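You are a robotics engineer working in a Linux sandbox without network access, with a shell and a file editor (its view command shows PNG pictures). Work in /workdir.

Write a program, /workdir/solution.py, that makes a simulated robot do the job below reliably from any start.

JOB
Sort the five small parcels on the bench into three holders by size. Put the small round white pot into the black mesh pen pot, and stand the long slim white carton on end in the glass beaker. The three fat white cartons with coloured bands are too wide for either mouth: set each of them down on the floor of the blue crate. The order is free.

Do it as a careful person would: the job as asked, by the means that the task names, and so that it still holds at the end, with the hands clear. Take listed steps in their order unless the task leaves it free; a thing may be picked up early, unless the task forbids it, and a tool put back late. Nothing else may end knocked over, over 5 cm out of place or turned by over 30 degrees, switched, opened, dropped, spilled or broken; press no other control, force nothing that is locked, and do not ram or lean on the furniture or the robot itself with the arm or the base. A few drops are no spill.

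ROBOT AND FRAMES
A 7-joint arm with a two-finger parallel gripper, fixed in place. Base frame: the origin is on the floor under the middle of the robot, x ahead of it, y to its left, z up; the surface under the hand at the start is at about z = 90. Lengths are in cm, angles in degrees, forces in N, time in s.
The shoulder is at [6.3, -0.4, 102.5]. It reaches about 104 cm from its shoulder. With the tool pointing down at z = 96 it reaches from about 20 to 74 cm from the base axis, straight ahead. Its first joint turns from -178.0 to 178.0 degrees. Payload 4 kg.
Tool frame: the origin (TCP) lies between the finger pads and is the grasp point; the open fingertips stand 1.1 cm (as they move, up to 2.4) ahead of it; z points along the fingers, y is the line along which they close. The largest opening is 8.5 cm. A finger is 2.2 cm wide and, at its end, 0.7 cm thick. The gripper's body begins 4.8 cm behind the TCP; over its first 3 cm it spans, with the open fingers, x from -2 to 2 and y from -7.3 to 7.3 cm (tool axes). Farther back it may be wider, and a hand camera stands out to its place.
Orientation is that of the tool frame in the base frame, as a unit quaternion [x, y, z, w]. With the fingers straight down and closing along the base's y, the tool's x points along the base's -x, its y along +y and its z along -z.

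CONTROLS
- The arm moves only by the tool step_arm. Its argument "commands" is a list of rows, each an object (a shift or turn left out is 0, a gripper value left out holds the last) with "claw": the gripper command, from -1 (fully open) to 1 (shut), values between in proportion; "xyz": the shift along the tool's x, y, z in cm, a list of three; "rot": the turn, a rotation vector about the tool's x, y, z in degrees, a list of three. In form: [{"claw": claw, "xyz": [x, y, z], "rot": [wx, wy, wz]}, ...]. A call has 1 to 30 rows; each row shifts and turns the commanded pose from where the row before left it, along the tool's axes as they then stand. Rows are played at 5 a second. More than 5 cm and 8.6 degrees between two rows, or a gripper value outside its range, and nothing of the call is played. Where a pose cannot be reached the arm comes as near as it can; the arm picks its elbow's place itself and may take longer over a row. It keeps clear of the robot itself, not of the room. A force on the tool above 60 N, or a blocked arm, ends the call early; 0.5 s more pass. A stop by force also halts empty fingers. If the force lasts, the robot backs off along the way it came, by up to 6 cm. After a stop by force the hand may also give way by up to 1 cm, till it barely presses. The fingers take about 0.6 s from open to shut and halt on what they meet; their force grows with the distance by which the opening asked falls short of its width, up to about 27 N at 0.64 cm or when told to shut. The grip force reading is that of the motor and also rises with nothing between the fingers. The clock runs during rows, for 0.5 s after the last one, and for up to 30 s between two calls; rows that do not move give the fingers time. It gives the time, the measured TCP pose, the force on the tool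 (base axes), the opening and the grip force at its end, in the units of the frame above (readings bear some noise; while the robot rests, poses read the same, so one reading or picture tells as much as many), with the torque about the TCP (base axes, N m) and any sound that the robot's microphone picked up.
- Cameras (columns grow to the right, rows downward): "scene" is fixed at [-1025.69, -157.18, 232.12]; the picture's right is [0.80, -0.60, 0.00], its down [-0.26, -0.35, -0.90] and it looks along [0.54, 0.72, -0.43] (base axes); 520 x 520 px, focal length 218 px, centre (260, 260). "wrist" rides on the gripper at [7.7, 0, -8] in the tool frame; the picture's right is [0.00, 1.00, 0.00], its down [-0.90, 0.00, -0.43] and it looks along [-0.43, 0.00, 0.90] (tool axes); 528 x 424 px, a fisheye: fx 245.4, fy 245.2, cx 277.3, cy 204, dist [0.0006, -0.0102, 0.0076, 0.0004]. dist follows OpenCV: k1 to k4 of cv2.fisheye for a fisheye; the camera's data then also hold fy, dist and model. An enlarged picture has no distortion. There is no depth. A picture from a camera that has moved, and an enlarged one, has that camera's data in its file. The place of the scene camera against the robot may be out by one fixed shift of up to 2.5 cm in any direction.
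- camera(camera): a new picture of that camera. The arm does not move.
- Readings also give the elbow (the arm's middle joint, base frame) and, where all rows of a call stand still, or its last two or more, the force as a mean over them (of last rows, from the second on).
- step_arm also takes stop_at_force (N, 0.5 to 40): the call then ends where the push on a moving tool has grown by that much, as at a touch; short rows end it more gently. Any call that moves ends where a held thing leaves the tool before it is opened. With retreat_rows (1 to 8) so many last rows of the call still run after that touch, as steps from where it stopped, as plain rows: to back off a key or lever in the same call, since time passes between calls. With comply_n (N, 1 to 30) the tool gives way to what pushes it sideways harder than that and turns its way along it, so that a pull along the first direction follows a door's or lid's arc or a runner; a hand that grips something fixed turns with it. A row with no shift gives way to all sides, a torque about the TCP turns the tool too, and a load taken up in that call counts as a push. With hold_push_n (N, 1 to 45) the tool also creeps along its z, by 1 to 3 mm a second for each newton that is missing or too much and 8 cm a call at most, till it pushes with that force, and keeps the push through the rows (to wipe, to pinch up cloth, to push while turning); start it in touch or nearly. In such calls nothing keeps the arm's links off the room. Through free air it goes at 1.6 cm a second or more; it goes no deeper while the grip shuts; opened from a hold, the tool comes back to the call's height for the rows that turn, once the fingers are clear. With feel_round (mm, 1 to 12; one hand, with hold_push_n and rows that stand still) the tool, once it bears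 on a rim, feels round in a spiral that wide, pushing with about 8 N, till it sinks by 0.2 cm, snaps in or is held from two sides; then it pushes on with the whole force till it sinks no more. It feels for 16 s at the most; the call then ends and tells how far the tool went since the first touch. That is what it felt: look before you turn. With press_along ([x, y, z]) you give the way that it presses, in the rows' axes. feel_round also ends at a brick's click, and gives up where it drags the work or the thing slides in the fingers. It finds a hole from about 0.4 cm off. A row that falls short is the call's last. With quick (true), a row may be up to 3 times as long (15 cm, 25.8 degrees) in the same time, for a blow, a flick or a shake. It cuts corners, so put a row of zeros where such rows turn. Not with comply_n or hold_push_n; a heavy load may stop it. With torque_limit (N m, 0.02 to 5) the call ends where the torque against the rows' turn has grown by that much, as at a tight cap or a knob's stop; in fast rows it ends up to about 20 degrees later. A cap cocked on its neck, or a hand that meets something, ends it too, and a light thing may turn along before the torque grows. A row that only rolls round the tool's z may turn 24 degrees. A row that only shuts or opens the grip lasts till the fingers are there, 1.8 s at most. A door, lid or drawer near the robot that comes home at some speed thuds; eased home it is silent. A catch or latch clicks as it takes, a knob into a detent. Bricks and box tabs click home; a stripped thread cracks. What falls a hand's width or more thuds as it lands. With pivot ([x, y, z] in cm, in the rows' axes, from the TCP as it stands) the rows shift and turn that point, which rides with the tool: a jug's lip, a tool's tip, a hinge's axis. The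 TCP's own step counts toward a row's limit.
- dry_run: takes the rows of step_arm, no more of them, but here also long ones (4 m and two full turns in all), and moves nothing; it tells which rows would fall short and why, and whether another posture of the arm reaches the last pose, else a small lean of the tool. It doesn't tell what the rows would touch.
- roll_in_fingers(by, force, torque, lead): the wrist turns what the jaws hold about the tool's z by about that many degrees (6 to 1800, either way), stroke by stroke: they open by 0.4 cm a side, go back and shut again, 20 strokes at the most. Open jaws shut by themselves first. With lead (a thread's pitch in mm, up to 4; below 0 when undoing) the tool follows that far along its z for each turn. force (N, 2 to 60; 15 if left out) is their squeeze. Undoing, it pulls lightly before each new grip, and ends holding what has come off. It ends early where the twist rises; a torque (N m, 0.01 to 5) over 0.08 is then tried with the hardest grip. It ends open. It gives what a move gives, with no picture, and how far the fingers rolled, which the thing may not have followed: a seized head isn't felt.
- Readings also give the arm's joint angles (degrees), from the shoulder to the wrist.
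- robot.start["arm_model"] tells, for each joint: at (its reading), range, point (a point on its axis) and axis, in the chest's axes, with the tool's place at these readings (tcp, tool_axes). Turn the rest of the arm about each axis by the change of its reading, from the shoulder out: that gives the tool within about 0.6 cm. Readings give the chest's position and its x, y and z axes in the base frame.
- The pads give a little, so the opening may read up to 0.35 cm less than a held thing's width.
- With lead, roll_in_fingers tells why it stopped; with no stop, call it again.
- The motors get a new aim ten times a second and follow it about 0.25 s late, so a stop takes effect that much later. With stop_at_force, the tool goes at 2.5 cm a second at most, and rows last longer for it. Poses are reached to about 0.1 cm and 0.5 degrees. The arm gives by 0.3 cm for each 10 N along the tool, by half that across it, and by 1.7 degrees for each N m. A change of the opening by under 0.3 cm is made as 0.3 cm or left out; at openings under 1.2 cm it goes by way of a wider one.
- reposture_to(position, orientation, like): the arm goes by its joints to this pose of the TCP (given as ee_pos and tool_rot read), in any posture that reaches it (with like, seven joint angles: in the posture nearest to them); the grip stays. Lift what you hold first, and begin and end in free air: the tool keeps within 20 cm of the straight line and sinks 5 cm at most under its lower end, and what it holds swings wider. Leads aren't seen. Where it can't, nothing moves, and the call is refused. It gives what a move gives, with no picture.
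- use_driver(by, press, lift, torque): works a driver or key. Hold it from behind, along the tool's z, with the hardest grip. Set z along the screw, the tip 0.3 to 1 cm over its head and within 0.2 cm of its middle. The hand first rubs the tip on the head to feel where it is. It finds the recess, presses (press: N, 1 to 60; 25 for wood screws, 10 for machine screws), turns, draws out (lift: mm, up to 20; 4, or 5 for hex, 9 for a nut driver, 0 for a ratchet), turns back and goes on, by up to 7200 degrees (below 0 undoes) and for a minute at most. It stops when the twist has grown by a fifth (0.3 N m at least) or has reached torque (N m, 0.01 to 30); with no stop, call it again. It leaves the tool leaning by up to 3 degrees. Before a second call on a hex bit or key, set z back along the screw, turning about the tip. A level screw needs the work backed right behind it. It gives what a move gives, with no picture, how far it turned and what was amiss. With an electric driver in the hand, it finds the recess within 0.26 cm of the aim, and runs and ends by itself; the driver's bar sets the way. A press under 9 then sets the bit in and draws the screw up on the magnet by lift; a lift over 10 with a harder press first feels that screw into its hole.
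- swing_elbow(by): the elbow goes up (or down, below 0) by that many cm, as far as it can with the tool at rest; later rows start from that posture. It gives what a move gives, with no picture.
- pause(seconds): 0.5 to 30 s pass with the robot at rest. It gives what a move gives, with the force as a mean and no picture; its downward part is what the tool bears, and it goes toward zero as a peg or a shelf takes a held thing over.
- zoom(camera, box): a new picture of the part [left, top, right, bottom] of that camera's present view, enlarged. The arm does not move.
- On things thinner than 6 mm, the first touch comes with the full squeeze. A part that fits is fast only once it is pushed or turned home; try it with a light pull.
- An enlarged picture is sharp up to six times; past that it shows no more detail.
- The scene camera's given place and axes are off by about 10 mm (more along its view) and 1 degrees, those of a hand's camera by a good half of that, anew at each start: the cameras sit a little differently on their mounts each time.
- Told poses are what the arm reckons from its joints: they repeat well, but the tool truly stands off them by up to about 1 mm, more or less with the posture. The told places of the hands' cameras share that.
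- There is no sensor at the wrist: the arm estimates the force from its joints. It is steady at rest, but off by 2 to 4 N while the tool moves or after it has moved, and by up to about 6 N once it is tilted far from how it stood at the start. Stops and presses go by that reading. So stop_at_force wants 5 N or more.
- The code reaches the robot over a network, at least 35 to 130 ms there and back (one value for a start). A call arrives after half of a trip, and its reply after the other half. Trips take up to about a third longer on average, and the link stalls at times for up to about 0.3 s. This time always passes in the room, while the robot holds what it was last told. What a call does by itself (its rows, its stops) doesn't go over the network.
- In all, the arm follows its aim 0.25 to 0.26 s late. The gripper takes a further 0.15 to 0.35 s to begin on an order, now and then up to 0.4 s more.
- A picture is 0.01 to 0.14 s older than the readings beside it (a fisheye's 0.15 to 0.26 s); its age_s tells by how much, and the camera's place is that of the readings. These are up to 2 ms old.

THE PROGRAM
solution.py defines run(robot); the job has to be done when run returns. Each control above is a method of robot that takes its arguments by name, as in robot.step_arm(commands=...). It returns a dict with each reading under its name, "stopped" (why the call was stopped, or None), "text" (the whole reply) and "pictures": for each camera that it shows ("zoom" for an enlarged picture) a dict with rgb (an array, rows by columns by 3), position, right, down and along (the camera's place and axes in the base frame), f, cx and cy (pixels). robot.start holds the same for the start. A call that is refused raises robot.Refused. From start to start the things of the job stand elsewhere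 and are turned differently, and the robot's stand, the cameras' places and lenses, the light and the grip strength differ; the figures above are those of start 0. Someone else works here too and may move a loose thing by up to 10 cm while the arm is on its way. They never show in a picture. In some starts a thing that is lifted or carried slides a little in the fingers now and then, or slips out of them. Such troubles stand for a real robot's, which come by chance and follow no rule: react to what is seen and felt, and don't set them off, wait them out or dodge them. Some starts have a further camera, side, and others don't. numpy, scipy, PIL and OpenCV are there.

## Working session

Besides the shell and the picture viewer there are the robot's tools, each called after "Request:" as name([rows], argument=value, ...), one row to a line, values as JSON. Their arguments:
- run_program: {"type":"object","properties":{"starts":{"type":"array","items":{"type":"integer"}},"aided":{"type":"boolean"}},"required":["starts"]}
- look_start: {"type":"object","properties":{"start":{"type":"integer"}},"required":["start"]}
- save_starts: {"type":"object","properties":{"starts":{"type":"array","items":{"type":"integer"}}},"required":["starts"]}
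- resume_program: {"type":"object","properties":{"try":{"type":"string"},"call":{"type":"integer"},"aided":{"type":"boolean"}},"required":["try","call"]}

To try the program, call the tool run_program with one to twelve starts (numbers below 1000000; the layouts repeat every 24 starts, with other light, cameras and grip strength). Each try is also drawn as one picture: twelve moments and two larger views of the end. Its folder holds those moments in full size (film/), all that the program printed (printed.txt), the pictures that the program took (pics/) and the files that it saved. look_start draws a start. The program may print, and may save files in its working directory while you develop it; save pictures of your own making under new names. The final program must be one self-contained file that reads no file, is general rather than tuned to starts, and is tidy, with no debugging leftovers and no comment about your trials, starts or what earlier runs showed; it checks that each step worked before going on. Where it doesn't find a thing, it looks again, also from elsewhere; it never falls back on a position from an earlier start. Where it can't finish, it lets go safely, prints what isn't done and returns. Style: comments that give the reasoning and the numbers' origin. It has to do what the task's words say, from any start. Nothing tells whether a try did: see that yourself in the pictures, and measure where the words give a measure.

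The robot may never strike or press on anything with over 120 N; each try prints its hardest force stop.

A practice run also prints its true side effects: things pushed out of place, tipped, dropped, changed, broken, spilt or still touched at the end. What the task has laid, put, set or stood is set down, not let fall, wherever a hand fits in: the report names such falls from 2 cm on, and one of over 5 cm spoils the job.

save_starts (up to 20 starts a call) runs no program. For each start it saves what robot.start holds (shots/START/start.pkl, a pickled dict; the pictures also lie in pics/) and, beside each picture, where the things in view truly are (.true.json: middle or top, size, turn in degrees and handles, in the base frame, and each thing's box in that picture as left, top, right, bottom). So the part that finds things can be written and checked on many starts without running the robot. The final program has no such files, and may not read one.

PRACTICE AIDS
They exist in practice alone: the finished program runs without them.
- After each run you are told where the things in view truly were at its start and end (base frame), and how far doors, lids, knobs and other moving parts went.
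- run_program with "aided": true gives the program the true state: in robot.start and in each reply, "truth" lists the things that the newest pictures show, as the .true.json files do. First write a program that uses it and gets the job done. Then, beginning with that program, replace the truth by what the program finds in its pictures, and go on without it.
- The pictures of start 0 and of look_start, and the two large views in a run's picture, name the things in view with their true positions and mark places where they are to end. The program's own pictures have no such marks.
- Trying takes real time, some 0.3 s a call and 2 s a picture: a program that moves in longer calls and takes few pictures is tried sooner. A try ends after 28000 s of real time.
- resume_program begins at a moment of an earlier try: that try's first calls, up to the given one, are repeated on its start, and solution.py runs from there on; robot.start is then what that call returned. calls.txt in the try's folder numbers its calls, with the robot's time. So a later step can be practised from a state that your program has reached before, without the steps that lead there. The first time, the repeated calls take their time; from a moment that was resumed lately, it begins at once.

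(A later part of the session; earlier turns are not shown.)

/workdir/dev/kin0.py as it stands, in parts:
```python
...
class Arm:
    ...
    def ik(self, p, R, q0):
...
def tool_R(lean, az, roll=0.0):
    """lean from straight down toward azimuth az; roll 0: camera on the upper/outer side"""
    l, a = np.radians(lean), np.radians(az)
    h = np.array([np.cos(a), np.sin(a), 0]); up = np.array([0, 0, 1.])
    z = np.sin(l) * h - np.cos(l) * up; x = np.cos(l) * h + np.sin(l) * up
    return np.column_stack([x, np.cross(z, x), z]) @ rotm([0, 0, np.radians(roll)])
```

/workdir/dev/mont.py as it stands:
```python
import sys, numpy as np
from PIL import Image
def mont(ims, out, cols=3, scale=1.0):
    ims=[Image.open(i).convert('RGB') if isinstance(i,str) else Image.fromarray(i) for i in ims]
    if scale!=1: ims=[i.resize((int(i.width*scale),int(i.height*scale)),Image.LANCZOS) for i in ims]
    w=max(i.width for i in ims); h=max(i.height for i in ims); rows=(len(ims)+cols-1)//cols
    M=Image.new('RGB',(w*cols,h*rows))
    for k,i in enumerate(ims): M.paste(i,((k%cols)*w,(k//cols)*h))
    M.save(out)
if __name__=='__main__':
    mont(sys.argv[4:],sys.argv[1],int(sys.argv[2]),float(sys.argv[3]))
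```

View /workdir/pics/a.png

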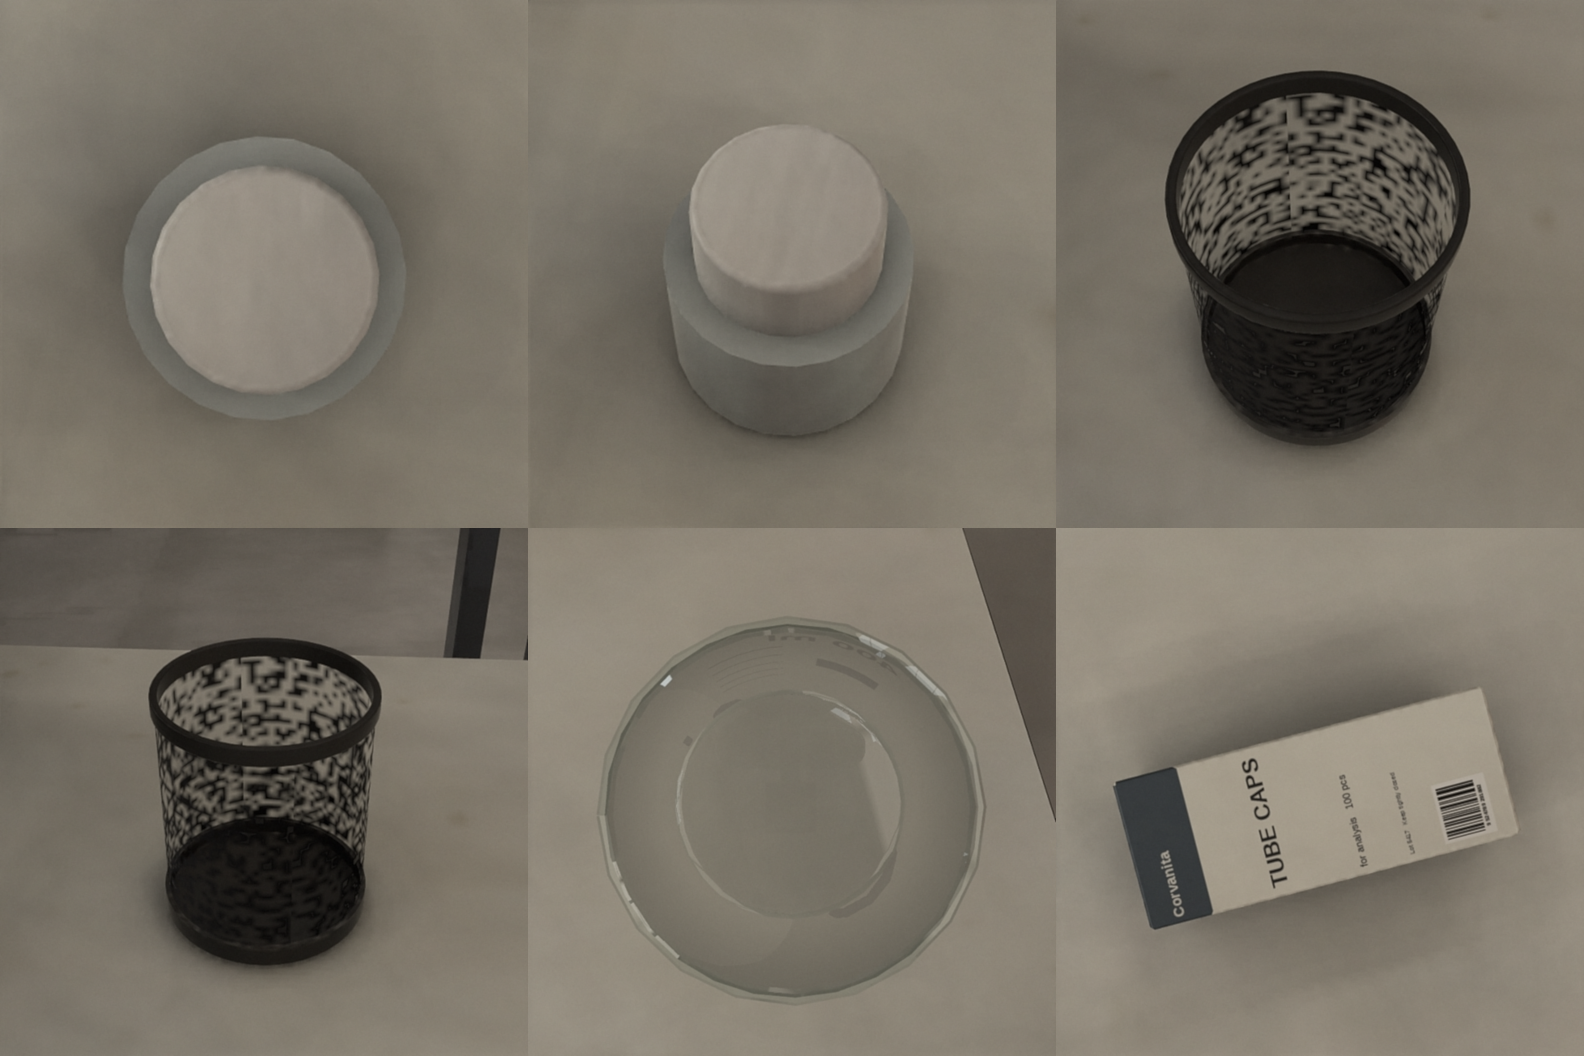

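View /workdir/pics/b.png

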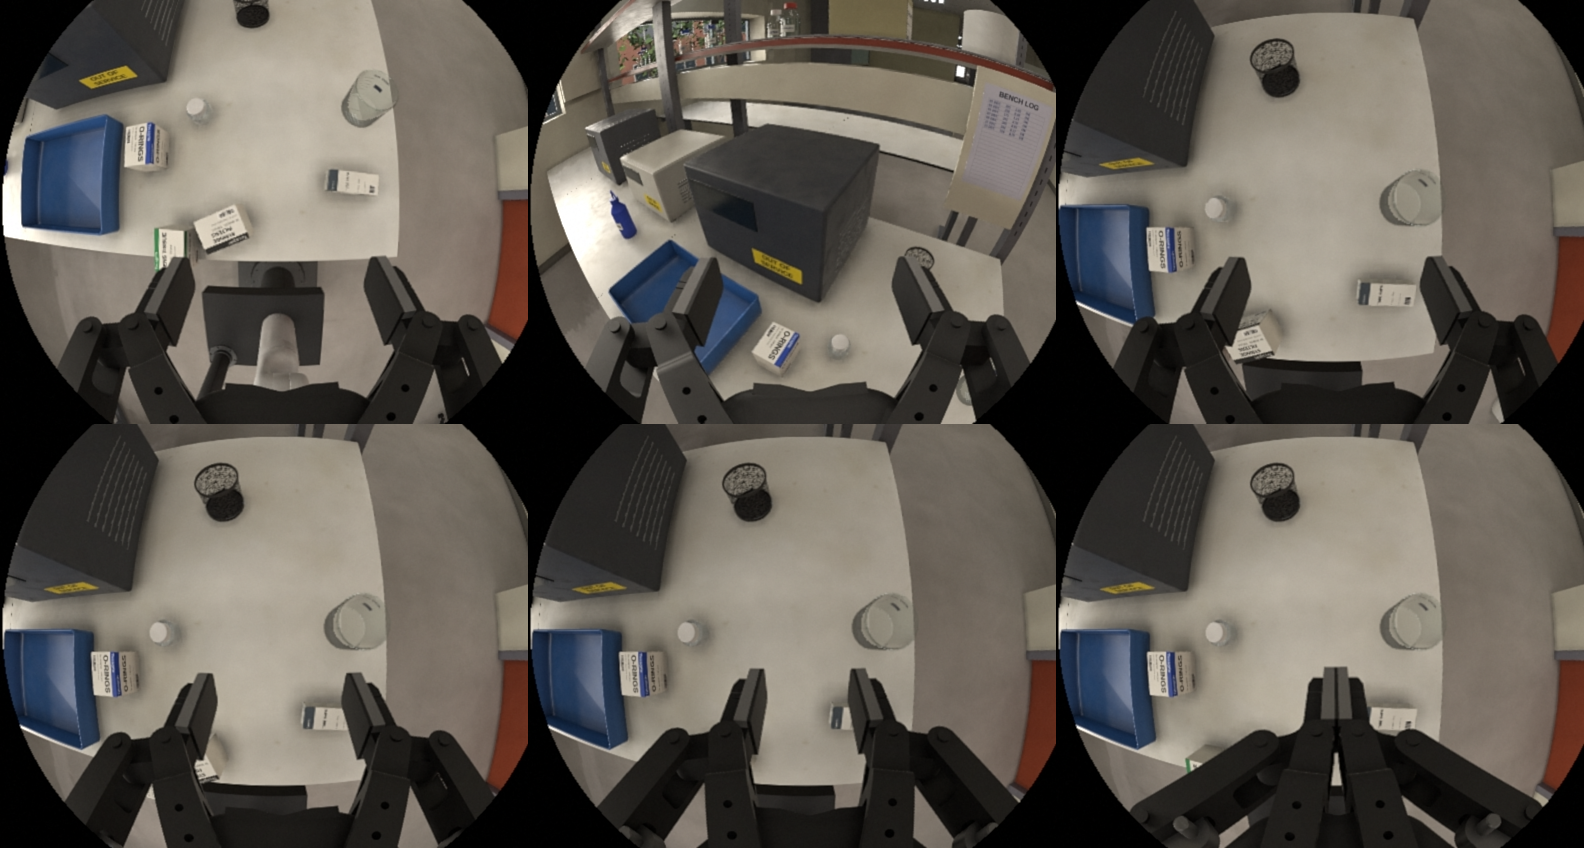

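```bash
cd /workdir && cat > dev/p3.py <<'EOF'
def run(robot):
    arm = Arm(robot.start); log = []
    truth = {}
    def upd(r):
        for t in r.get('truth', []):
            if 'centre' in t: truth[t['name']] = t
    state = {'r': robot.start}
    keep = lambda r: {k: r[k] for k in ('ee_pos', 'tool_rot', 'joint angles', 'gripper_width')}
    upd(robot.start)
    log.append(('start', keep(robot.start), robot.start['pictures']['wrist'], dict(truth)))
    def solve(p, R):
        az = np.degrees(np.arctan2(p[1], p[0] - 6))
        for j7 in (0, 90, -90):
            q = arm.ik(np.array(p, float), R, np.radians([-az, 20, 0, 70, 0, 60, j7]))
            if q is not None:
                q = (q + np.pi) % (2 * np.pi) - np.pi
                if (q > arm.lim[:, 0] + .03).all() and (q < arm.lim[:, 1] - .03).all() and q[3] > 0.25: return q
    def go(p, R):
        q = solve(p, R)
        if q is None: print('no ik', p); return False
        try:
            r = robot.reposture_to(position=list(map(float, p)), orientation=Rot.from_matrix(R).as_quat().tolist(), like=np.degrees(q).tolist())
        except robot.Refused as e:
            print('refused', p, e); return False
        state['r'] = robot.pause(seconds=0.5)
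        return True
    def shot(name, target=None, half=45):
        r = robot.camera(camera='wrist'); upd(r); P = r['pictures']['wrist']
        log.append((name, keep(state['r']), P, dict(truth)))
        if target is not None:
            d = np.array(target) - P['position']; c = np.array([d @ P['right'], d @ P['down'], d @ P['along']])
            th = np.arctan2(np.hypot(*c[:2]), c[2]); uv = c[:2] / np.hypot(*c[:2]) * th * P['f'] + [P['cx'], P['cy']]
            r = robot.zoom(camera='wrist', box=[int(uv[0] - half), int(uv[1] - half), int(uv[0] + half), int(uv[1] + half)])
            log.append((name + '_z', keep(state['r']), r['pictures']['zoom'], dict(truth)))
    sg = np.sign(robot.start['joint angles'][6])
    for name, p, lean, az, roll in [('R1', (38, 6, 122), 0, 0, -90 * sg), ('A', (33, 0, 127), 22, 0, 0), ('B', (29, 26, 128), 28, 48, 0), ('C', (48, 12, 127), 30, 10, 0),
                                    ('D', (71, 0, 125), 38, 0, 0), ('E', (54, -14, 121), 25, -15, 0), ('F', (30, -10, 118), 15, -20, 0), ('R2', (42, 0, 118), 0, 0, 90 * sg),
                                    ('G', (38, 4, 116), 45, 0, 0)]:
        if go(p, tool_R(lean, az, roll)): shot(name)
    for n in ['lens tissue box', 'sealing ring box', 'syringe filter box', 'tube cap box', 'weighing pot', 'pen pot', 'beaker']:
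        c = np.array(truth[n]['centre']); c[2] = truth[n]['foot_top_z'][1]; az = np.degrees(np.arctan2(c[1], c[0] - 6))
        for lean in (10, 20, 30, 35, 40, 45):
            R = tool_R(lean, az); along = R @ [-0.43, 0, 0.903]
            p = c - along * 22 - R @ [7.7, 0, -8]
            if solve(p, R) is not None:
                if go(p, R): shot(n, c - [0, 0, 2], 75)
                break
    pickle.dump(log, open('log.pkl', 'wb'))
    raise SystemExit if False else Done()
EOF
sed -i '$d' dev/p3.py; cat dev/kin0.py dev/p3.py > solution.py
```

```text
(no output)
```

Request:
run_program(starts=[24,25,26,27,28,29,30,31,32,33,34,35], aided=true)

```text
start 24: the program ran to its end; ended at 72 s after 55 calls; force stops 0; side effects: none; picture: runs/006_start24/film.png
truly, at the start (base frame, cm): weighing pot middle [65.0, -3.0, 92.6], turned -158.0 degrees; pen pot middle [86.1, 10.0, 94.9], turned 65.0 degrees; tube cap box middle [64.6, -26.4, 92.0], turned 175.0 degrees; beaker middle [87.6, -16.5, 95.5], turned 99.0 degrees; sealing ring box middle [43.3, 6.7, 94.2], turned -128.0 degrees; incoming sample crate top [38.0, 47.0, 90.5], turned 0.0 degrees; lens tissue box middle [31.5, 20.2, 94.2], turned -127.0 degrees; syringe filter box middle [26.0, -10.1, 94.2], turned 150.0 degrees
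truly, at the end (base frame, cm): weighing pot middle [65.0, -3.0, 92.6], turned -158.0 degrees; pen pot middle [86.1, 10.0, 94.9], turned 65.0 degrees; tube cap box middle [64.6, -26.4, 92.0], turned 175.0 degrees; beaker middle [87.6, -16.5, 95.5], turned 99.0 degrees; sealing ring box middle [43.3, 6.7, 94.2], turned -128.0 degrees; incoming sample crate top [38.0, 47.0, 90.5], turned 0.0 degrees; lens tissue box middle [31.5, 20.2, 94.2], turned -127.0 degrees; syringe filter box middle [26.0, -10.1, 94.2], turned 150.0 degrees; laminated log sheet middle [100.9, -16.5, 128.0], turned -90.0 degrees

start 25: the program ran to its end; ended at 72 s after 55 calls; force stops 0; side effects: none; picture: runs/006_start25/film.png
truly, at the start (base frame, cm): weighing pot middle [78.4, -16.1, 92.6], turned 179.0 degrees; pen pot middle [77.7, 15.3, 94.9], turned -132.0 degrees; tube cap box middle [39.3, 0.9, 92.0], turned -87.0 degrees; beaker middle [50.0, -14.8, 95.5], turned -58.0 degrees; sealing ring box middle [50.9, 13.9, 94.2], turned 62.0 degrees; incoming sample crate top [43.5, 40.0, 90.5], turned 0.0 degrees; lens tissue box middle [36.6, 12.5, 94.2], turned -93.0 degrees; syringe filter box middle [38.0, -16.4, 94.2], turned 31.0 degrees
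truly, at the end (base frame, cm): weighing pot middle [78.4, -16.1, 92.6], turned 179.0 degrees; pen pot middle [77.7, 15.3, 94.9], turned -132.0 degrees; tube cap box middle [39.3, 0.9, 92.0], turned -87.0 degrees; beaker middle [50.0, -14.8, 95.5], turned -58.0 degrees; sealing ring box middle [50.9, 13.9, 94.2], turned 62.0 degrees; incoming sample crate top [43.5, 40.0, 90.5], turned 0.0 degrees; lens tissue box middle [36.6, 12.5, 94.2], turned -93.0 degrees; syringe filter box middle [38.0, -16.4, 94.2], turned 31.0 degrees
truly, parts that move: third bench unit top drawer slides from 0 (shut) to 380 (open) mm: 0 at the start, 0 to 0 on the way, 0 at the end

start 26: the program ran to its end; ended at 71 s after 55 calls; force stops 0; side effects: none; picture: runs/006_start26/film.png
truly, at the start (base frame, cm): weighing pot middle [52.0, -5.7, 92.6], turned -171.0 degrees; tube cap box middle [36.6, -14.9, 92.0], turned -38.0 degrees; beaker middle [71.7, 8.5, 95.5], turned 20.0 degrees; sealing ring box middle [39.8, 33.1, 94.2], turned -138.0 degrees; incoming sample crate top [43.0, 59.8, 90.5], turned 0.0 degrees; lens tissue box middle [47.8, 21.2, 94.2], turned -158.0 degrees; syringe filter box middle [39.0, 8.5, 94.2], turned 6.0 degrees
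truly, at the end (base frame, cm): weighing pot middle [52.0, -5.7, 92.6], turned -171.0 degrees; pen pot middle [67.3, 23.2, 94.9], turned -101.0 degrees; tube cap box middle [36.6, -14.9, 92.0], turned -38.0 degrees; beaker middle [71.7, 8.5, 95.5], turned 20.0 degrees; sealing ring box middle [39.8, 33.1, 94.2], turned -138.0 degrees; incoming sample crate top [43.0, 59.8, 90.5], turned 0.0 degrees; lens tissue box middle [47.8, 21.2, 94.2], turned -158.0 degrees; syringe filter box middle [39.0, 8.5, 94.2], turned 6.0 degrees; spare detector middle [81.9, 50.0, 105.0], turned -90.0 degrees

start 27: the program ran to its end; ended at 63 s after 55 calls; force stops 0; side effects: none; picture: runs/006_start27/film.png
truly, at the start (base frame, cm): weighing pot middle [49.1, 9.3, 92.6], turned -84.0 degrees; pen pot middle [61.6, 26.9, 94.9], turned 27.0 degrees; tube cap box middle [34.8, -15.6, 92.0], turned -65.0 degrees; beaker middle [63.2, 7.8, 95.5], turned 30.0 degrees; sealing ring box middle [44.3, 20.9, 94.2], turned -65.0 degrees; incoming sample crate top [40.4, 45.0, 90.5], turned 0.0 degrees; lens tissue box middle [33.5, 16.0, 94.2], turned 72.0 degrees; syringe filter box middle [46.9, -1.0, 94.2], turned 25.0 degrees; incoming sample crate middle [40.4, 45.0, 93.5], turned -90.0 degrees
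truly, at the end (base frame, cm): weighing pot middle [49.1, 9.3, 92.6], turned -84.0 degrees; pen pot middle [61.6, 26.9, 94.9], turned 27.0 degrees; tube cap box middle [34.8, -15.6, 92.0], turned -65.0 degrees; beaker middle [63.2, 7.8, 95.5], turned 30.0 degrees; sealing ring box middle [44.3, 20.9, 94.2], turned -65.0 degrees; incoming sample crate top [40.4, 45.0, 90.5], turned 0.0 degrees; lens tissue box middle [33.5, 16.0, 94.2], turned 72.0 degrees; syringe filter box middle [46.9, -1.0, 94.2], turned 25.0 degrees

start 28: the program ran to its end; ended at 69 s after 55 calls; force stops 0; side effects: none; picture: runs/006_start28/film.png
truly, at the start (base frame, cm): weighing pot middle [65.0, -8.2, 92.6], turned -178.0 degrees; pen pot middle [85.1, 5.2, 94.9], turned 53.0 degrees; tube cap box middle [25.0, -23.8, 92.0], turned -16.0 degrees; beaker middle [81.7, -7.6, 95.5], turned -106.0 degrees; sealing ring box middle [54.1, 9.4, 94.2], turned 122.0 degrees; incoming sample crate top [38.0, 38.7, 90.5], turned 0.0 degrees; lens tissue box middle [24.0, 8.7, 94.2], turned 118.0 degrees; syringe filter box middle [43.0, -6.8, 94.2], turned 51.0 degrees; incoming sample crate middle [38.0, 38.7, 93.5], turned -90.0 degrees
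truly, at the end (base frame, cm): weighing pot middle [65.0, -8.2, 92.6], turned -178.0 degrees; pen pot middle [85.1, 5.2, 94.9], turned 53.0 degrees; tube cap box middle [25.0, -23.8, 92.0], turned -16.0 degrees; beaker middle [81.7, -7.6, 95.5], turned -106.0 degrees; sealing ring box middle [54.1, 9.4, 94.2], turned 122.0 degrees; incoming sample crate top [38.0, 38.7, 90.5], turned 0.0 degrees; lens tissue box middle [24.0, 8.7, 94.2], turned 118.0 degrees; syringe filter box middle [43.0, -6.8, 94.2], turned 51.0 degrees; laminated log sheet middle [100.9, -16.5, 128.0], turned -90.0 degrees

start 29: the program ran to its end; ended at 64 s after 55 calls; force stops 0; side effects: none; picture: runs/006_start29/film.png
truly, at the start (base frame, cm): weighing pot middle [54.9, 5.8, 92.6], turned 46.0 degrees; pen pot middle [85.7, 2.4, 94.9], turned -157.0 degrees; tube cap box middle [55.4, -8.0, 92.0], turned -65.0 degrees; beaker middle [70.9, 3.3, 95.5], turned -37.0 degrees; sealing ring box middle [47.7, 26.3, 94.2], turned -124.0 degrees; incoming sample crate top [43.0, 51.7, 90.5], turned 0.0 degrees; lens tissue box middle [32.6, 19.2, 94.2], turned -152.0 degrees; syringe filter box middle [34.4, -1.7, 94.2], turned 47.0 degrees; incoming sample crate middle [43.0, 51.7, 93.5], turned -90.0 degrees
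truly, at the end (base frame, cm): weighing pot middle [54.9, 5.8, 92.6], turned 46.0 degrees; pen pot middle [85.7, 2.4, 94.9], turned -157.0 degrees; tube cap box middle [55.4, -8.0, 92.0], turned -65.0 degrees; beaker middle [70.9, 3.3, 95.5], turned -37.0 degrees; sealing ring box middle [47.7, 26.3, 94.2], turned -124.0 degrees; incoming sample crate top [43.0, 51.7, 90.5], turned 0.0 degrees; lens tissue box middle [32.6, 19.2, 94.2], turned -152.0 degrees; syringe filter box middle [34.4, -1.7, 94.2], turned 47.0 degrees; laminated log sheet middle [105.9, -6.5, 128.0], turned -90.0 degrees

start 30: the program ran to its end; ended at 66 s after 55 calls; force stops 0; side effects: none; picture: runs/006_start30/film.png
truly, at the start (base frame, cm): weighing pot middle [49.1, 38.8, 92.6], turned 3.0 degrees; pen pot middle [59.1, 21.7, 94.9], turned -127.0 degrees; tube cap box middle [36.0, -3.8, 92.0], turned 62.0 degrees; beaker middle [69.2, -5.6, 95.5], turned 12.0 degrees; sealing ring box middle [61.1, 38.0, 94.2], turned -57.0 degrees; incoming sample crate top [48.0, 62.6, 90.5], turned 0.0 degrees; lens tissue box middle [32.2, 22.7, 94.2], turned -89.0 degrees; syringe filter box middle [43.8, 22.7, 94.2], turned -87.0 degrees
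truly, at the end (base frame, cm): weighing pot middle [49.1, 38.8, 92.6], turned 3.0 degrees; pen pot middle [59.1, 21.7, 94.9], turned -127.0 degrees; tube cap box middle [36.0, -3.8, 92.0], turned 62.0 degrees; beaker middle [69.2, -5.6, 95.5], turned 12.0 degrees; sealing ring box middle [61.1, 38.0, 94.2], turned -57.0 degrees; incoming sample crate top [48.0, 62.6, 90.5], turned 0.0 degrees; lens tissue box middle [32.2, 22.7, 94.2], turned -89.0 degrees; syringe filter box middle [43.8, 22.7, 94.2], turned -87.0 degrees

start 31: the program ran to its end; ended at 70 s after 55 calls; force stops 0; side effects: none; picture: runs/006_start31/film.png
truly, at the start (base frame, cm): weighing pot middle [44.5, -3.3, 92.6], turned 43.0 degrees; pen pot middle [68.3, 9.5, 94.9], turned -49.0 degrees; tube cap box middle [63.8, -8.9, 92.0], turned -33.0 degrees; beaker middle [87.1, -17.6, 95.5], turned -23.0 degrees; sealing ring box middle [41.6, 7.4, 94.2], turned -97.0 degrees; incoming sample crate top [43.8, 35.0, 90.5], turned 0.0 degrees; lens tissue box middle [29.6, 9.8, 94.2], turned 124.0 degrees; syringe filter box middle [28.7, -10.6, 94.2], turned 124.0 degrees
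truly, at the end (base frame, cm): weighing pot middle [44.5, -3.3, 92.6], turned 43.0 degrees; pen pot middle [68.3, 9.5, 94.9], turned -49.0 degrees; tube cap box middle [63.8, -8.9, 92.0], turned -33.0 degrees; beaker middle [87.1, -17.6, 95.5], turned -23.0 degrees; sealing ring box middle [41.6, 7.4, 94.2], turned -97.0 degrees; incoming sample crate top [43.8, 35.0, 90.5], turned 0.0 degrees; lens tissue box middle [29.6, 9.8, 94.2], turned 124.0 degrees; syringe filter box middle [28.7, -10.6, 94.2], turned 124.0 degrees; laminated log sheet middle [100.9, -16.5, 128.0], turned -90.0 degrees

start 32: the program ran to its end; ended at 70 s after 55 calls; force stops 0; side effects: none; picture: runs/006_start32/film.png
truly, at the start (base frame, cm): weighing pot middle [51.0, -7.6, 92.6], turned -165.0 degrees; pen pot middle [90.7, -16.5, 94.9], turned -145.0 degrees; tube cap box middle [45.8, -20.7, 92.0], turned -135.0 degrees; beaker middle [64.3, -10.3, 95.5], turned 105.0 degrees; sealing ring box middle [51.8, 9.4, 94.2], turned -52.0 degrees; incoming sample crate top [43.0, 34.2, 90.5], turned 0.0 degrees; lens tissue box middle [28.4, 9.0, 94.2], turned -22.0 degrees; syringe filter box middle [35.1, -17.2, 94.2], turned 106.0 degrees
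truly, at the end (base frame, cm): weighing pot middle [51.0, -7.6, 92.6], turned -165.0 degrees; pen pot middle [90.7, -16.5, 94.9], turned -145.0 degrees; tube cap box middle [45.8, -20.7, 92.0], turned -135.0 degrees; beaker middle [64.3, -10.3, 95.5], turned 105.0 degrees; sealing ring box middle [51.8, 9.4, 94.2], turned -52.0 degrees; incoming sample crate top [43.0, 34.2, 90.5], turned 0.0 degrees; lens tissue box middle [28.4, 9.0, 94.2], turned -22.0 degrees; syringe filter box middle [35.1, -17.2, 94.2], turned 106.0 degrees; laminated log sheet middle [105.9, -11.5, 128.0], turned -90.0 degrees

start 33: the program ran to its end; ended at 70 s after 55 calls; force stops 0; side effects: none; picture: runs/006_start33/film.png
truly, at the start (base frame, cm): weighing pot middle [58.4, 8.2, 92.6], turned -117.0 degrees; pen pot middle [60.4, -5.6, 94.9], turned 124.0 degrees; tube cap box middle [48.2, -12.6, 92.0], turned 178.0 degrees; beaker middle [89.0, 7.0, 95.5], turned 82.0 degrees; sealing ring box middle [59.1, 20.2, 94.2], turned 105.0 degrees; incoming sample crate top [46.0, 45.0, 90.5], turned 0.0 degrees; lens tissue box middle [29.2, 17.7, 94.2], turned 137.0 degrees; syringe filter box middle [46.6, 12.6, 94.2], turned -98.0 degrees
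truly, at the end (base frame, cm): weighing pot middle [58.4, 8.2, 92.6], turned -117.0 degrees; pen pot middle [60.4, -5.6, 94.9], turned 124.0 degrees; tube cap box middle [48.2, -12.6, 92.0], turned 178.0 degrees; beaker middle [89.0, 7.0, 95.5], turned 82.0 degrees; sealing ring box middle [59.1, 20.2, 94.2], turned 105.0 degrees; incoming sample crate top [46.0, 45.0, 90.5], turned 0.0 degrees; lens tissue box middle [29.2, 17.7, 94.2], turned 137.0 degrees; syringe filter box middle [46.6, 12.6, 94.2], turned -98.0 degrees; laminated log sheet middle [105.9, -6.5, 128.0], turned -90.0 degrees; spare detector middle [81.9, 50.0, 105.0], turned -90.0 degrees
truly, parts that move: third bench unit top drawer slides from 0 (shut) to 380 (open) mm: 0 at the start, 0 to 0 on the way, 0 at the end

start 34: the program ran to its end; ended at 64 s after 55 calls; force stops 0; side effects: none; picture: runs/006_start34/film.png
truly, at the start (base frame, cm): weighing pot middle [61.0, -8.9, 92.6], turned -63.0 degrees; pen pot middle [82.7, 16.3, 94.9], turned 88.0 degrees; tube cap box middle [61.2, -18.8, 92.0], turned 22.0 degrees; beaker middle [76.9, -17.8, 95.5], turned -53.0 degrees; sealing ring box middle [49.5, 11.0, 94.2], turned 103.0 degrees; incoming sample crate top [43.0, 36.4, 90.5], turned 0.0 degrees; lens tissue box middle [39.1, 11.7, 94.2], turned -13.0 degrees; syringe filter box middle [42.3, -2.4, 94.2], turned 2.0 degrees
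truly, at the end (base frame, cm): weighing pot middle [61.0, -8.9, 92.6], turned -63.0 degrees; pen pot middle [82.7, 16.3, 94.9], turned 88.0 degrees; tube cap box middle [61.2, -18.8, 92.0], turned 22.0 degrees; beaker middle [76.9, -17.8, 95.5], turned -53.0 degrees; sealing ring box middle [49.5, 11.0, 94.2], turned 103.0 degrees; incoming sample crate top [43.0, 36.4, 90.5], turned 0.0 degrees; lens tissue box middle [39.1, 11.7, 94.2], turned -13.0 degrees; syringe filter box middle [42.3, -2.4, 94.2], turned 2.0 degrees; laminated log sheet middle [105.9, -11.5, 128.0], turned -90.0 degrees

start 35: the program ran to its end; ended at 69 s after 55 calls; force stops 0; side effects: none; picture: runs/006_start35/film.png
truly, at the start (base frame, cm): weighing pot middle [51.6, 9.5, 92.6], turned 1.0 degrees; pen pot middle [90.2, -3.2, 94.9], turned 56.0 degrees; tube cap box middle [57.3, -9.7, 92.0], turned 130.0 degrees; beaker middle [76.2, 3.1, 95.5], turned -166.0 degrees; sealing ring box middle [62.0, 10.7, 94.2], turned -90.0 degrees; incoming sample crate top [53.0, 38.7, 90.5], turned 0.0 degrees; lens tissue box middle [43.0, 14.3, 94.2], turned -86.0 degrees; syringe filter box middle [41.5, -8.6, 94.2], turned -35.0 degrees; incoming sample crate middle [53.0, 38.7, 93.5], turned -90.0 degrees
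truly, at the end (base frame, cm): weighing pot middle [51.6, 9.5, 92.6], turned 1.0 degrees; pen pot middle [90.2, -3.2, 94.9], turned 56.0 degrees; tube cap box middle [57.3, -9.7, 92.0], turned 130.0 degrees; beaker middle [76.2, 3.1, 95.5], turned -166.0 degrees; sealing ring box middle [62.0, 10.7, 94.2], turned -90.0 degrees; incoming sample crate top [53.0, 38.7, 90.5], turned 0.0 degrees; lens tissue box middle [43.0, 14.3, 94.2], turned -86.0 degrees; syringe filter box middle [41.5, -8.6, 94.2], turned -35.0 degrees
```

```bash
cd /workdir && cat > dev/a_head.py <<'EOF'
"""Sort five parcels into a crate, a pen pot and a beaker, by the wrist camera alone.

Lengths are in cm and angles in degrees unless a name says otherwise. A pose is a pair
(R, p) of a rotation matrix and a place in the base frame. The other cameras stand some
ten metres away and show nothing of use.
"""
import itertools

import cv2
import numpy as np
from scipy import ndimage
from scipy.optimize import least_squares
from scipy.spatial.transform import Rotation

BENCH = 90.0                          # height of the bench top
UP = np.array([0.0, 0.0, 1.0])
LENS = np.array([7.7, 0.0, -8.0])     # the wrist camera's place in the tool frame ...
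GAZE = np.array([-0.43, 0.0, 0.903])  # ... and the way it looks


# ---------------------------------------------------------------- geometry

def unit(v):
    v = np.asarray(v, float)
    return v / np.maximum(np.linalg.norm(v, axis=-1, keepdims=True), 1e-9)


def turn(vector):
    """Rotation matrix of a rotation vector given in degrees."""
    return cv2.Rodrigues(np.radians(np.asarray(vector, float)))[0]


def turn_of(R):
    """Rotation vector, in degrees, of a rotation matrix."""
    return Rotation.from_matrix(R).as_rotvec(degrees=True)


def heading(angle):
    return np.array([np.cos(np.radians(angle)), np.sin(np.radians(angle)), 0.0])


def bearing(v):
    return np.degrees(np.arctan2(v[1], v[0]))


def compose(a, b):
    return a[0] @ b[0], a[0] @ b[1] + a[1]


def inverse(a):
    return a[0].T, -a[0].T @ a[1]


def carry(pose, points):
    return points @ pose[0].T + pose[1]


def lifted(pose, height):
    return pose[0], pose[1] + height * UP


def aim(lean, azimuth, roll=0.0):
    """Tool axes that lean from straight down toward an azimuth; at roll 0 the camera is on top."""
    return turn([0, 0, azimuth]) @ turn([0, -lean, 0]) @ np.diag([1.0, -1.0, -1.0]) @ turn([0, 0, roll])
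EOF
cat > dev/t_cal.py <<'EOF'
import pickle, time, sys
exec(open('/workdir/dev/a_head.py').read())
class View:
    def __init__(self, pic, reading):
        self.rgb = pic['rgb']; self.f = np.array([pic['f'], pic.get('fy', pic['f'])]); self.c = np.array([pic['cx'], pic['cy']])
        self.dist = np.array(pic['dist']) if pic.get('model') == 'fisheye' else None
        self.tool = Rotation.from_quat(reading['tool_rot']).as_matrix(), np.array(reading['ee_pos'])
        self.told = compose(inverse(self.tool), (Rotation.from_matrix(np.column_stack([pic['right'], pic['down'], pic['along']])).as_matrix(), np.array(pic['position'])))
        self.mount(np.zeros(6))
    def mount(self, d):
        self.R, self.p = compose(self.tool, (turn(d[:3]) @ self.told[0], self.told[1] + d[3:]))
    def project(self, P):
        c = (P - self.p) @ self.R
        if self.dist is None: return c[..., :2] / c[..., 2:] * self.f + self.c + OFF
        r = np.maximum(np.hypot(c[..., 0], c[..., 1]), 1e-9); th = np.arctan2(r, c[..., 2]); t2 = th * th; k = self.dist
        return c[..., :2] * (th * (1 + t2 * (k[0] + t2 * (k[1] + t2 * (k[2] + t2 * k[3])))) / r)[..., None] * self.f + self.c + OFF
    def rays(self, uv):
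        m = (uv - self.c - OFF) / self.f
        if self.dist is None: return unit(np.c_[m, np.ones(len(m))])
        rd = np.maximum(np.hypot(*m.T), 1e-9); th = rd.copy(); k = self.dist
        for _ in range(5):
            t2 = th * th; th = rd / (1 + t2 * (k[0] + t2 * (k[1] + t2 * (k[2] + t2 * k[3]))))
        return np.c_[m * (np.sin(th) / rd)[:, None], np.cos(th)]
OFF = 0.0
def features(v):
    g = cv2.cvtColor(v.rgb, cv2.COLOR_RGB2GRAY)
    kp, de = cv2.SIFT_create(contrastThreshold=0.02, enable_precise_upscale=True).detectAndCompute(g, None)
    uv = np.array([k.pt for k in kp]); sz = np.array([k.size for k in kp])
    r = v.rays(uv); ok = (sz < 9) & (r[:, 2] > np.cos(np.radians(60))) & (uv[:, 1] < 255 + 0 * uv[:, 0]) | ((abs(uv[:, 0] - v.c[0]) < 60) & (uv[:, 1] < 340) & (sz < 9))
    de = np.sqrt(de / de.sum(1, keepdims=True))
    return uv[ok], de[ok]
def calibrate(views, verbose=False, free_off=False):
    global OFF
    for v in views: v.mount(np.zeros(6))
    F = [features(v) for v in views]; pairs = []
    for i, j in itertools.combinations(range(len(views)), 2):
        a, b = views[i], views[j]
        if np.linalg.norm(a.p - b.p) < 5: continue
        ra, rb = a.rays(F[i][0]) @ a.R.T, b.rays(F[j][0]) @ b.R.T
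        # both rays are cut with the plane half way up the parcels
        pa = a.p + ra * ((95 - a.p[2]) / np.minimum(ra[:, 2], -0.1))[:, None]; pb = b.p + rb * ((95 - b.p[2]) / np.minimum(rb[:, 2], -0.1))[:, None]
        D = 2 - 2 * F[i][1] @ F[j][1].T + 10 * (np.linalg.norm(pa[:, None] - pb[None], axis=2) > 10)
        m = D.argmin(1); s = np.sort(D, 1)
        ok = (s[:, 0] < 0.6 * s[:, 1]) & (s[:, 0] < 0.2) & (D.argmin(0)[m] == np.arange(len(m)))
        if ok.sum(): pairs.append((a, b, F[i][0][ok], F[j][0][m[ok]]))
    def res(d, prior=True):
        global OFF
        if free_off: OFF = d[6:8]
        for v in views: v.mount(d[:6])
        out = []
        for a, b, ua, ub in pairs:
            ra, rb = a.rays(ua) @ a.R.T, b.rays(ub) @ b.R.T; t = unit(b.p - a.p)
            na, nb = np.cross(t, ra), np.cross(t, rb)
            out.append(245 * (na * rb).sum(1) / np.sqrt((na ** 2).sum(1) + (nb ** 2).sum(1)))
        return np.concatenate(out + [d * 0.3])
    d = np.zeros(8 if free_off else 6)
    for sc in (4, 1.5, 0.5):
        s = least_squares(res, d, loss='cauchy', f_scale=sc); d = s.x
    r = res(d); inl = abs(r) < 1.0
    J = s.jac; cov = np.linalg.inv(J.T @ J) * 0.4 ** 2
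    if verbose: print('n', len(r), 'inl', inl.sum(), 'rms %.2f' % r[inl].std(), 'd', d.round(2), 'sd', np.sqrt(np.diag(cov)).round(2))
    return d
def load(s):
    return pickle.load(open(f'/workdir/runs/006_start{s}/log.pkl', 'rb'))
if __name__ == '__main__':
    for s in range(24, 36):
        log = load(s); t0 = time.time(); print(s)
        calibrate([View(l[2], l[1]) for l in log if not l[0].endswith('_z')], True)
        calibrate([View(l[2], l[1]) for l in log if l[0] in ('start', 'R1', 'A', 'B', 'C', 'D', 'E', 'F')], True)
EOF
time python3 dev/t_cal.py
```

```text
24
n 2407 inl 1753 rms 0.33 d [-0.11 -0.15 -0.99 -0.3   0.56  0.14] sd [0.02 0.02 0.01 0.01 0.01 0.01]
n 801 inl 619 rms 0.31 d [-0.05 -0.13 -1.   -0.32  0.59  0.11] sd [0.03 0.06 0.02 0.03 0.02 0.05]
25
n 3065 inl 2268 rms 0.34 d [ 0.1  -0.58  0.1  -0.04 -0.11  1.25] sd [0.02 0.02 0.01 0.01 0.01 0.01]
n 780 inl 592 rms 0.31 d [ 0.21 -0.41  0.11 -0.13 -0.05  1.28] sd [0.03 0.06 0.02 0.03 0.02 0.07]
26
n 1525 inl 964 rms 0.38 d [ 0.15  0.4   0.6  -0.21  0.16  0.36] sd [0.02 0.03 0.02 0.02 0.01 0.02]
n 437 inl 303 rms 0.36 d [ 0.27  0.41  0.64 -0.24  0.25  0.39] sd [0.04 0.07 0.03 0.04 0.03 0.07]
27
n 2820 inl 1922 rms 0.35 d [-0.46 -0.22 -0.03 -0.19  0.29 -0.28] sd [0.02 0.02 0.01 0.01 0.01 0.01]
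n 606 inl 394 rms 0.33 d [-0.35 -0.04 -0.16 -0.21  0.26 -0.67] sd [0.05 0.08 0.04 0.04 0.05 0.11]
28
n 2298 inl 1668 rms 0.34 d [-0.39 -0.22 -0.23  0.23  0.03  0.22] sd [0.02 0.02 0.01 0.01 0.01 0.01]
n 633 inl 469 rms 0.29 d [-0.29 -0.21 -0.21  0.23  0.1   0.14] sd [0.04 0.05 0.02 0.03 0.03 0.05]
29
n 1591 inl 1079 rms 0.32 d [ 0.03  0.06 -0.01 -0.19 -0.25 -0.43] sd [0.02 0.02 0.01 0.01 0.01 0.02]
n 421 inl 305 rms 0.29 d [ 0.07 -0.06  0.05 -0.13 -0.16 -0.2 ] sd [0.06 0.08 0.05 0.05 0.06 0.11]
30
n 1354 inl 815 rms 0.32 d [ 0.2   0.16  0.31  0.03  0.26 -0.51] sd [0.02 0.03 0.01 0.02 0.02 0.02]
n 299 inl 189 rms 0.32 d [ 0.23  0.26  0.28 -0.04  0.26 -0.58] sd [0.07 0.08 0.07 0.06 0.08 0.16]
31
n 2165 inl 1632 rms 0.32 d [-0.33 -0.42 -0.33 -0.48 -0.17  0.35] sd [0.02 0.02 0.01 0.01 0.01 0.01]
n 530 inl 407 rms 0.29 d [-0.3  -0.37 -0.31 -0.51 -0.13  0.32] sd [0.04 0.05 0.02 0.03 0.03 0.08]
32
n 2463 inl 1762 rms 0.33 d [-0.4  -0.42 -0.4  -0.25  0.02  0.44] sd [0.02 0.02 0.01 0.01 0.01 0.01]
n 742 inl 566 rms 0.30 d [-0.35 -0.42 -0.39 -0.26  0.05  0.49] sd [0.04 0.05 0.02 0.03 0.03 0.06]
33
n 2719 inl 1886 rms 0.34 d [-0.01 -0.01  0.04 -0.16  0.05  0.81] sd [0.01 0.02 0.01 0.01 0.01 0.01]
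n 703 inl 496 rms 0.31 d [ 0.02 -0.02  0.08 -0.16  0.11  0.75] sd [0.03 0.05 0.02 0.03 0.03 0.08]
34
n 3450 inl 2899 rms 0.33 d [-0.1   0.54  0.84 -0.25 -0.12 -0.93] sd [0.01 0.02 0.01 0.01 0.01 0.01]
n 858 inl 718 rms 0.32 d [-0.07  0.6   0.87 -0.29 -0.09 -0.98] sd [0.03 0.04 0.02 0.02 0.02 0.04]
35
n 3234 inl 2434 rms 0.36 d [ 0.35  0.07  0.14  0.9   0.4  -1.15] sd [0.01 0.02 0.01 0.01 0.01 0.01]
n 915 inl 728 rms 0.33 d [ 0.47  0.04  0.17  0.93  0.49 -1.16] sd [0.03 0.04 0.02 0.02 0.02 0.04]
real	0m43.336s
user	1m7.831s
sys	0m1.450s
```

```bash
cd /workdir && cat > dev/t_cal2.py <<'EOF'
import sys; sys.path.insert(0,'/workdir/dev')
import t_cal as T
from t_cal import *
def cal2(views):
    for v in views: v.mount(np.zeros(6))
    F = [features(v) for v in views]; pairs = []
    for i, j in itertools.combinations(range(len(views)), 2):
        a, b = views[i], views[j]
        if np.linalg.norm(a.p - b.p) < 5: continue
        ra, rb = a.rays(F[i][0]) @ a.R.T, b.rays(F[j][0]) @ b.R.T
        pa = a.p + ra * ((95 - a.p[2]) / np.minimum(ra[:, 2], -0.1))[:, None]; pb = b.p + rb * ((95 - b.p[2]) / np.minimum(rb[:, 2], -0.1))[:, None]
        D = 2 - 2 * F[i][1] @ F[j][1].T + 10 * (np.linalg.norm(pa[:, None] - pb[None], axis=2) > 10)
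        m = D.argmin(1); s = np.sort(D, 1)
        ok = (s[:, 0] < 0.6 * s[:, 1]) & (s[:, 0] < 0.2) & (D.argmin(0)[m] == np.arange(len(m)))
        if ok.sum(): pairs.append((a, b, F[i][0][ok], F[j][0][m[ok]]))
    f0=views[0].f.copy()
    def res(d):
        T.OFF = d[6:8]
        for v in views: v.mount(d[:6]); v.f=f0*(1+d[8]/100)
        out = []
        for a, b, ua, ub in pairs:
            ra, rb = a.rays(ua) @ a.R.T, b.rays(ub) @ b.R.T; t = unit(b.p - a.p)
            na, nb = np.cross(t, ra), np.cross(t, rb)
            out.append(245 * (na * rb).sum(1) / np.sqrt((na ** 2).sum(1) + (nb ** 2).sum(1)))
        return np.concatenate(out + [d * 0.1])
    d=np.zeros(9)
    for sc in (4,1.5,.5): d=least_squares(res,d,loss='cauchy',f_scale=sc).x
    r=res(d); inl=abs(r)<1
    print(inl.sum(),'%.3f'%r[inl].std(),d.round(2), f0, views[0].c); T.OFF=0
for s in range(24,36):
    cal2([View(l[2], l[1]) for l in load(s) if not l[0].endswith('_z')])
EOF
python3 dev/t_cal2.py
```

```text
1754 0.328 [-0.1  -0.13 -0.98 -0.26  0.56  0.03 -0.04 -0.05  0.34] [245.4 245.2] [277.3 204. ]
2275 0.336 [ 0.29 -0.47  0.19  0.   -0.12  1.16 -0.94 -0.42  0.3 ] [245.4 245.2] [277.3 204. ]
966 0.376 [ 0.31  0.38  0.67 -0.17  0.17  0.26 -0.66  0.13  0.33] [245.4 245.2] [277.3 204. ]
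1921 0.350 [-0.38 -0.28 -0.   -0.18  0.29 -0.32 -0.32  0.29  0.12] [245.4 245.2] [277.3 204. ]
1673 0.336 [-0.22 -0.18 -0.15  0.25  0.02  0.16 -0.85 -0.17  0.18] [245.4 245.2] [277.3 204. ]
1080 0.319 [ 0.13  0.03  0.03 -0.16 -0.26 -0.5  -0.46  0.13  0.2 ] [245.4 245.2] [277.3 204. ]
818 0.323 [ 0.23  0.12  0.31  0.02  0.26 -0.49 -0.13  0.19 -0.05] [245.4 245.2] [277.3 204. ]
1637 0.315 [-0.3  -0.45 -0.32 -0.46 -0.18  0.3  -0.18  0.18  0.19] [245.4 245.2] [277.3 204. ]
1764 0.332 [-0.17 -0.38 -0.31 -0.26  0.    0.47 -1.09 -0.23 -0.09] [245.4 245.2] [277.3 204. ]
1887 0.336 [ 0.02 -0.03  0.05 -0.16  0.05  0.81 -0.12  0.11  0.02] [245.4 245.2] [277.3 204. ]
2901 0.326 [-0.02  0.56  0.88 -0.24 -0.12 -0.96 -0.4  -0.11  0.08] [245.4 245.2] [277.3 204. ]
2433 0.354 [ 0.56  0.    0.22  0.9   0.39 -1.19 -0.97  0.39  0.09] [245.4 245.2] [277.3 204. ]
```

```bash
cd /workdir && cat > dev/t_shape.py <<'EOF'
import sys; sys.path.insert(0,'/workdir/dev')
import t_cal as T
from t_cal import *
from mont import mont
T.OFF=-0.5
import os
if not os.path.exists('dev/cal.pkl'):
    pickle.dump({s:calibrate([View(l[2], l[1]) for l in load(s) if not l[0].endswith('_z')]) for s in range(24,36)},open('dev/cal.pkl','wb'))
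C=pickle.load(open('dev/cal.pkl','rb'))
def field(rgb,sig=1.0):
    L=np.log(rgb.astype(np.float32)+8); ch=[L.mean(2),(L[...,0]-L[...,1]),(L[...,0]+L[...,1])/2-L[...,2]]
    xx=yy=xy=0
    for c in ch:
        c=cv2.GaussianBlur(c,(0,0),sig)-cv2.GaussianBlur(c,(0,0),3*sig); gy,gx=np.gradient(c)
        xx=xx+gx*gx;yy=yy+gy*gy;xy=xy+gx*gy
    tr=xx+yy; den=0.3*tr+cv2.GaussianBlur(tr,(0,0),2*sig)+4*np.median(tr)
    return (xx-yy)/den,2*xy/den
out=[]
for name in ['weighing pot','pen pot','beaker']:
    rs=np.arange(1.0,5,0.02); zs=np.arange(89.5,102,0.05); S=np.zeros((len(zs),len(rs)))
    a=np.linspace(0,2*np.pi,48,endpoint=False)
    for s in range(24,36):
        for l in load(s):
            if l[0]=='start': continue
            if name not in l[3]: continue
            v=View(l[2],l[1]); v.mount(C[s]); c=np.array(l[3][name]['centre'])
            uv=v.project(c)
            if not(40<uv[0]<490 and 40<uv[1]<(490 if v.dist is None else 240)) or np.linalg.norm(c-v.p)>40 or (c-v.p)@v.R[:,2]<5: continue
            Q=field(v.rgb,1.5 if v.dist is None else .7)
            P=np.zeros((len(zs),len(rs),48,3)); P[...,0]=c[0]+rs[None,:,None]*np.cos(a);P[...,1]=c[1]+rs[None,:,None]*np.sin(a);P[...,2]=zs[:,None,None]
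            u=v.project(P); t=unit(np.roll(u,1,2)-np.roll(u,-1,2)); u=u.astype(np.float32).reshape(len(zs),-1,2)
            q=[cv2.remap(x,u,None,cv2.INTER_LINEAR).reshape(t.shape[:3]) for x in Q]
            S+=(-(t[...,0]**2-t[...,1]**2)*q[0]-2*t[...,0]*t[...,1]*q[1]).mean(2)
    m=(S==ndimage.maximum_filter(S,(15,9)))&(S>0.55*S.max())
    print(name,[(round(rs[j],2),round(zs[i],2),round(S[i,j]/S.max(),2)) for i,j in zip(*np.nonzero(m))])
    out.append(cv2.resize(cv2.applyColorMap((np.clip(S/S.max(),0,1)*255).astype(np.uint8)[::-1],cv2.COLORMAP_TURBO)[...,::-1],None,fx=1.5,fy=1.5))
mont(out,'pics/a.png',3)
EOF
python3 dev/t_shape.py | sed 's/np.float64//g'
```

```text
weighing pot [((1.74), (95.15), (1.0))]
pen pot [((4.14), (90.05), (0.97)), ((3.96), (90.55), (0.96)), ((4.2), (96.4), (0.62)), ((3.96), (99.65), (1.0)), ((3.38), (100.55), (0.62))]
beaker [((3.96), (90.1), (1.0)), ((4.44), (97.55), (0.57)), ((4.0), (101.1), (1.0))]
```

View /workdir/pics/a.png

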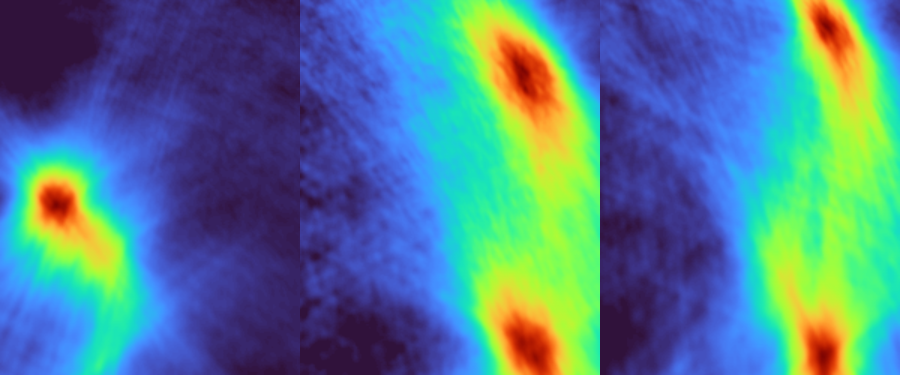

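```bash
cd /workdir && cat > dev/t_ov.py <<'EOF'
import sys; sys.path.insert(0,'/workdir/dev')
import t_cal as T
from t_cal import *
from mont import mont
T.OFF=-0.5
log,truth=pickle.load(open('runs/005_start22/log.pkl','rb'))
d=calibrate([View(l[2], l[1]) for l in log if not l[0].endswith('_z') and not l[0].startswith('claw') and not l[0].startswith('front')],True)
def draw(im,v,P,col,k=1,o=(0,0)):
    u=(v.project(np.array(P,float))+0.5-o)*k-0.5
    cv2.polylines(im,[(u*16).astype(np.int32)],False,col,1,cv2.LINE_AA,4)
a=np.linspace(0,2*np.pi,90); out=[]
M={'weighing pot':[(1.75,95.3),(1.75,93.7),(2.4,93.6),(2.4,90)],'pen pot':[(4.1,99.7),(3.75,99.7),(4.1,99.1),(4.05,90)],'beaker':[(4.1,101),(3.85,101),(3.9,90)]}
for l in log:
    if l[0] in('weighing pot55_z','pen pot55_z','beaker25_z'):
        v=View(l[2],l[1]); v.mount(d); n=l[0][:-4]; c=truth[n]['centre']; im=np.clip(v.rgb*1.4,0,255).astype(np.uint8)
        for r,z in M[n]: 
            P=np.c_[c[0]+r*np.cos(a),c[1]+r*np.sin(a),z+0*a]
            for i in range(0,88,4): draw(im,v,P[i:i+2],(255,0,0))
        out.append(im)
for l in log:
    if l[0] in('claw0','claw1','claw-1'):
        v=View(l[2],l[1]); v.mount(d); w=l[1]['gripper_width']; o=np.array([230,230]); k=3
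        im=cv2.resize((255*(v.rgb[230:406,230:406]/255)**.55).astype(np.uint8),None,fx=k,fy=k,interpolation=cv2.INTER_CUBIC)
        s=(w/2-0.57)/5.75; dz=5.75*np.sqrt(1-s*s)-4.4; tip=1.1+dz
        W=lambda P:carry(v.tool,np.array(P,float))
        for x in(1.1,-1.1): draw(im,v,W([[x,w/2,tip],[x,w/2+.75,tip],[x,w/2+.75,tip-3.75],[x,w/2,tip-3.75],[x,w/2,tip]]),(255,0,0),k,o)
        for y,z in[(w/2+.75,tip-4.45),(w/2+2.55,tip-5.1)]: draw(im,v,W([[1.35,y,z],[1.95,y,z]]),(0,255,0),k,o)
        out.append(im)
mont(out,'pics/a.png',3)
EOF
python3 dev/t_ov.py
```

```text
n 433 inl 266 rms 0.36 d [-0.18  0.23  0.08  0.11 -0.05  0.26] sd [0.04 0.05 0.04 0.05 0.07 0.04]
```

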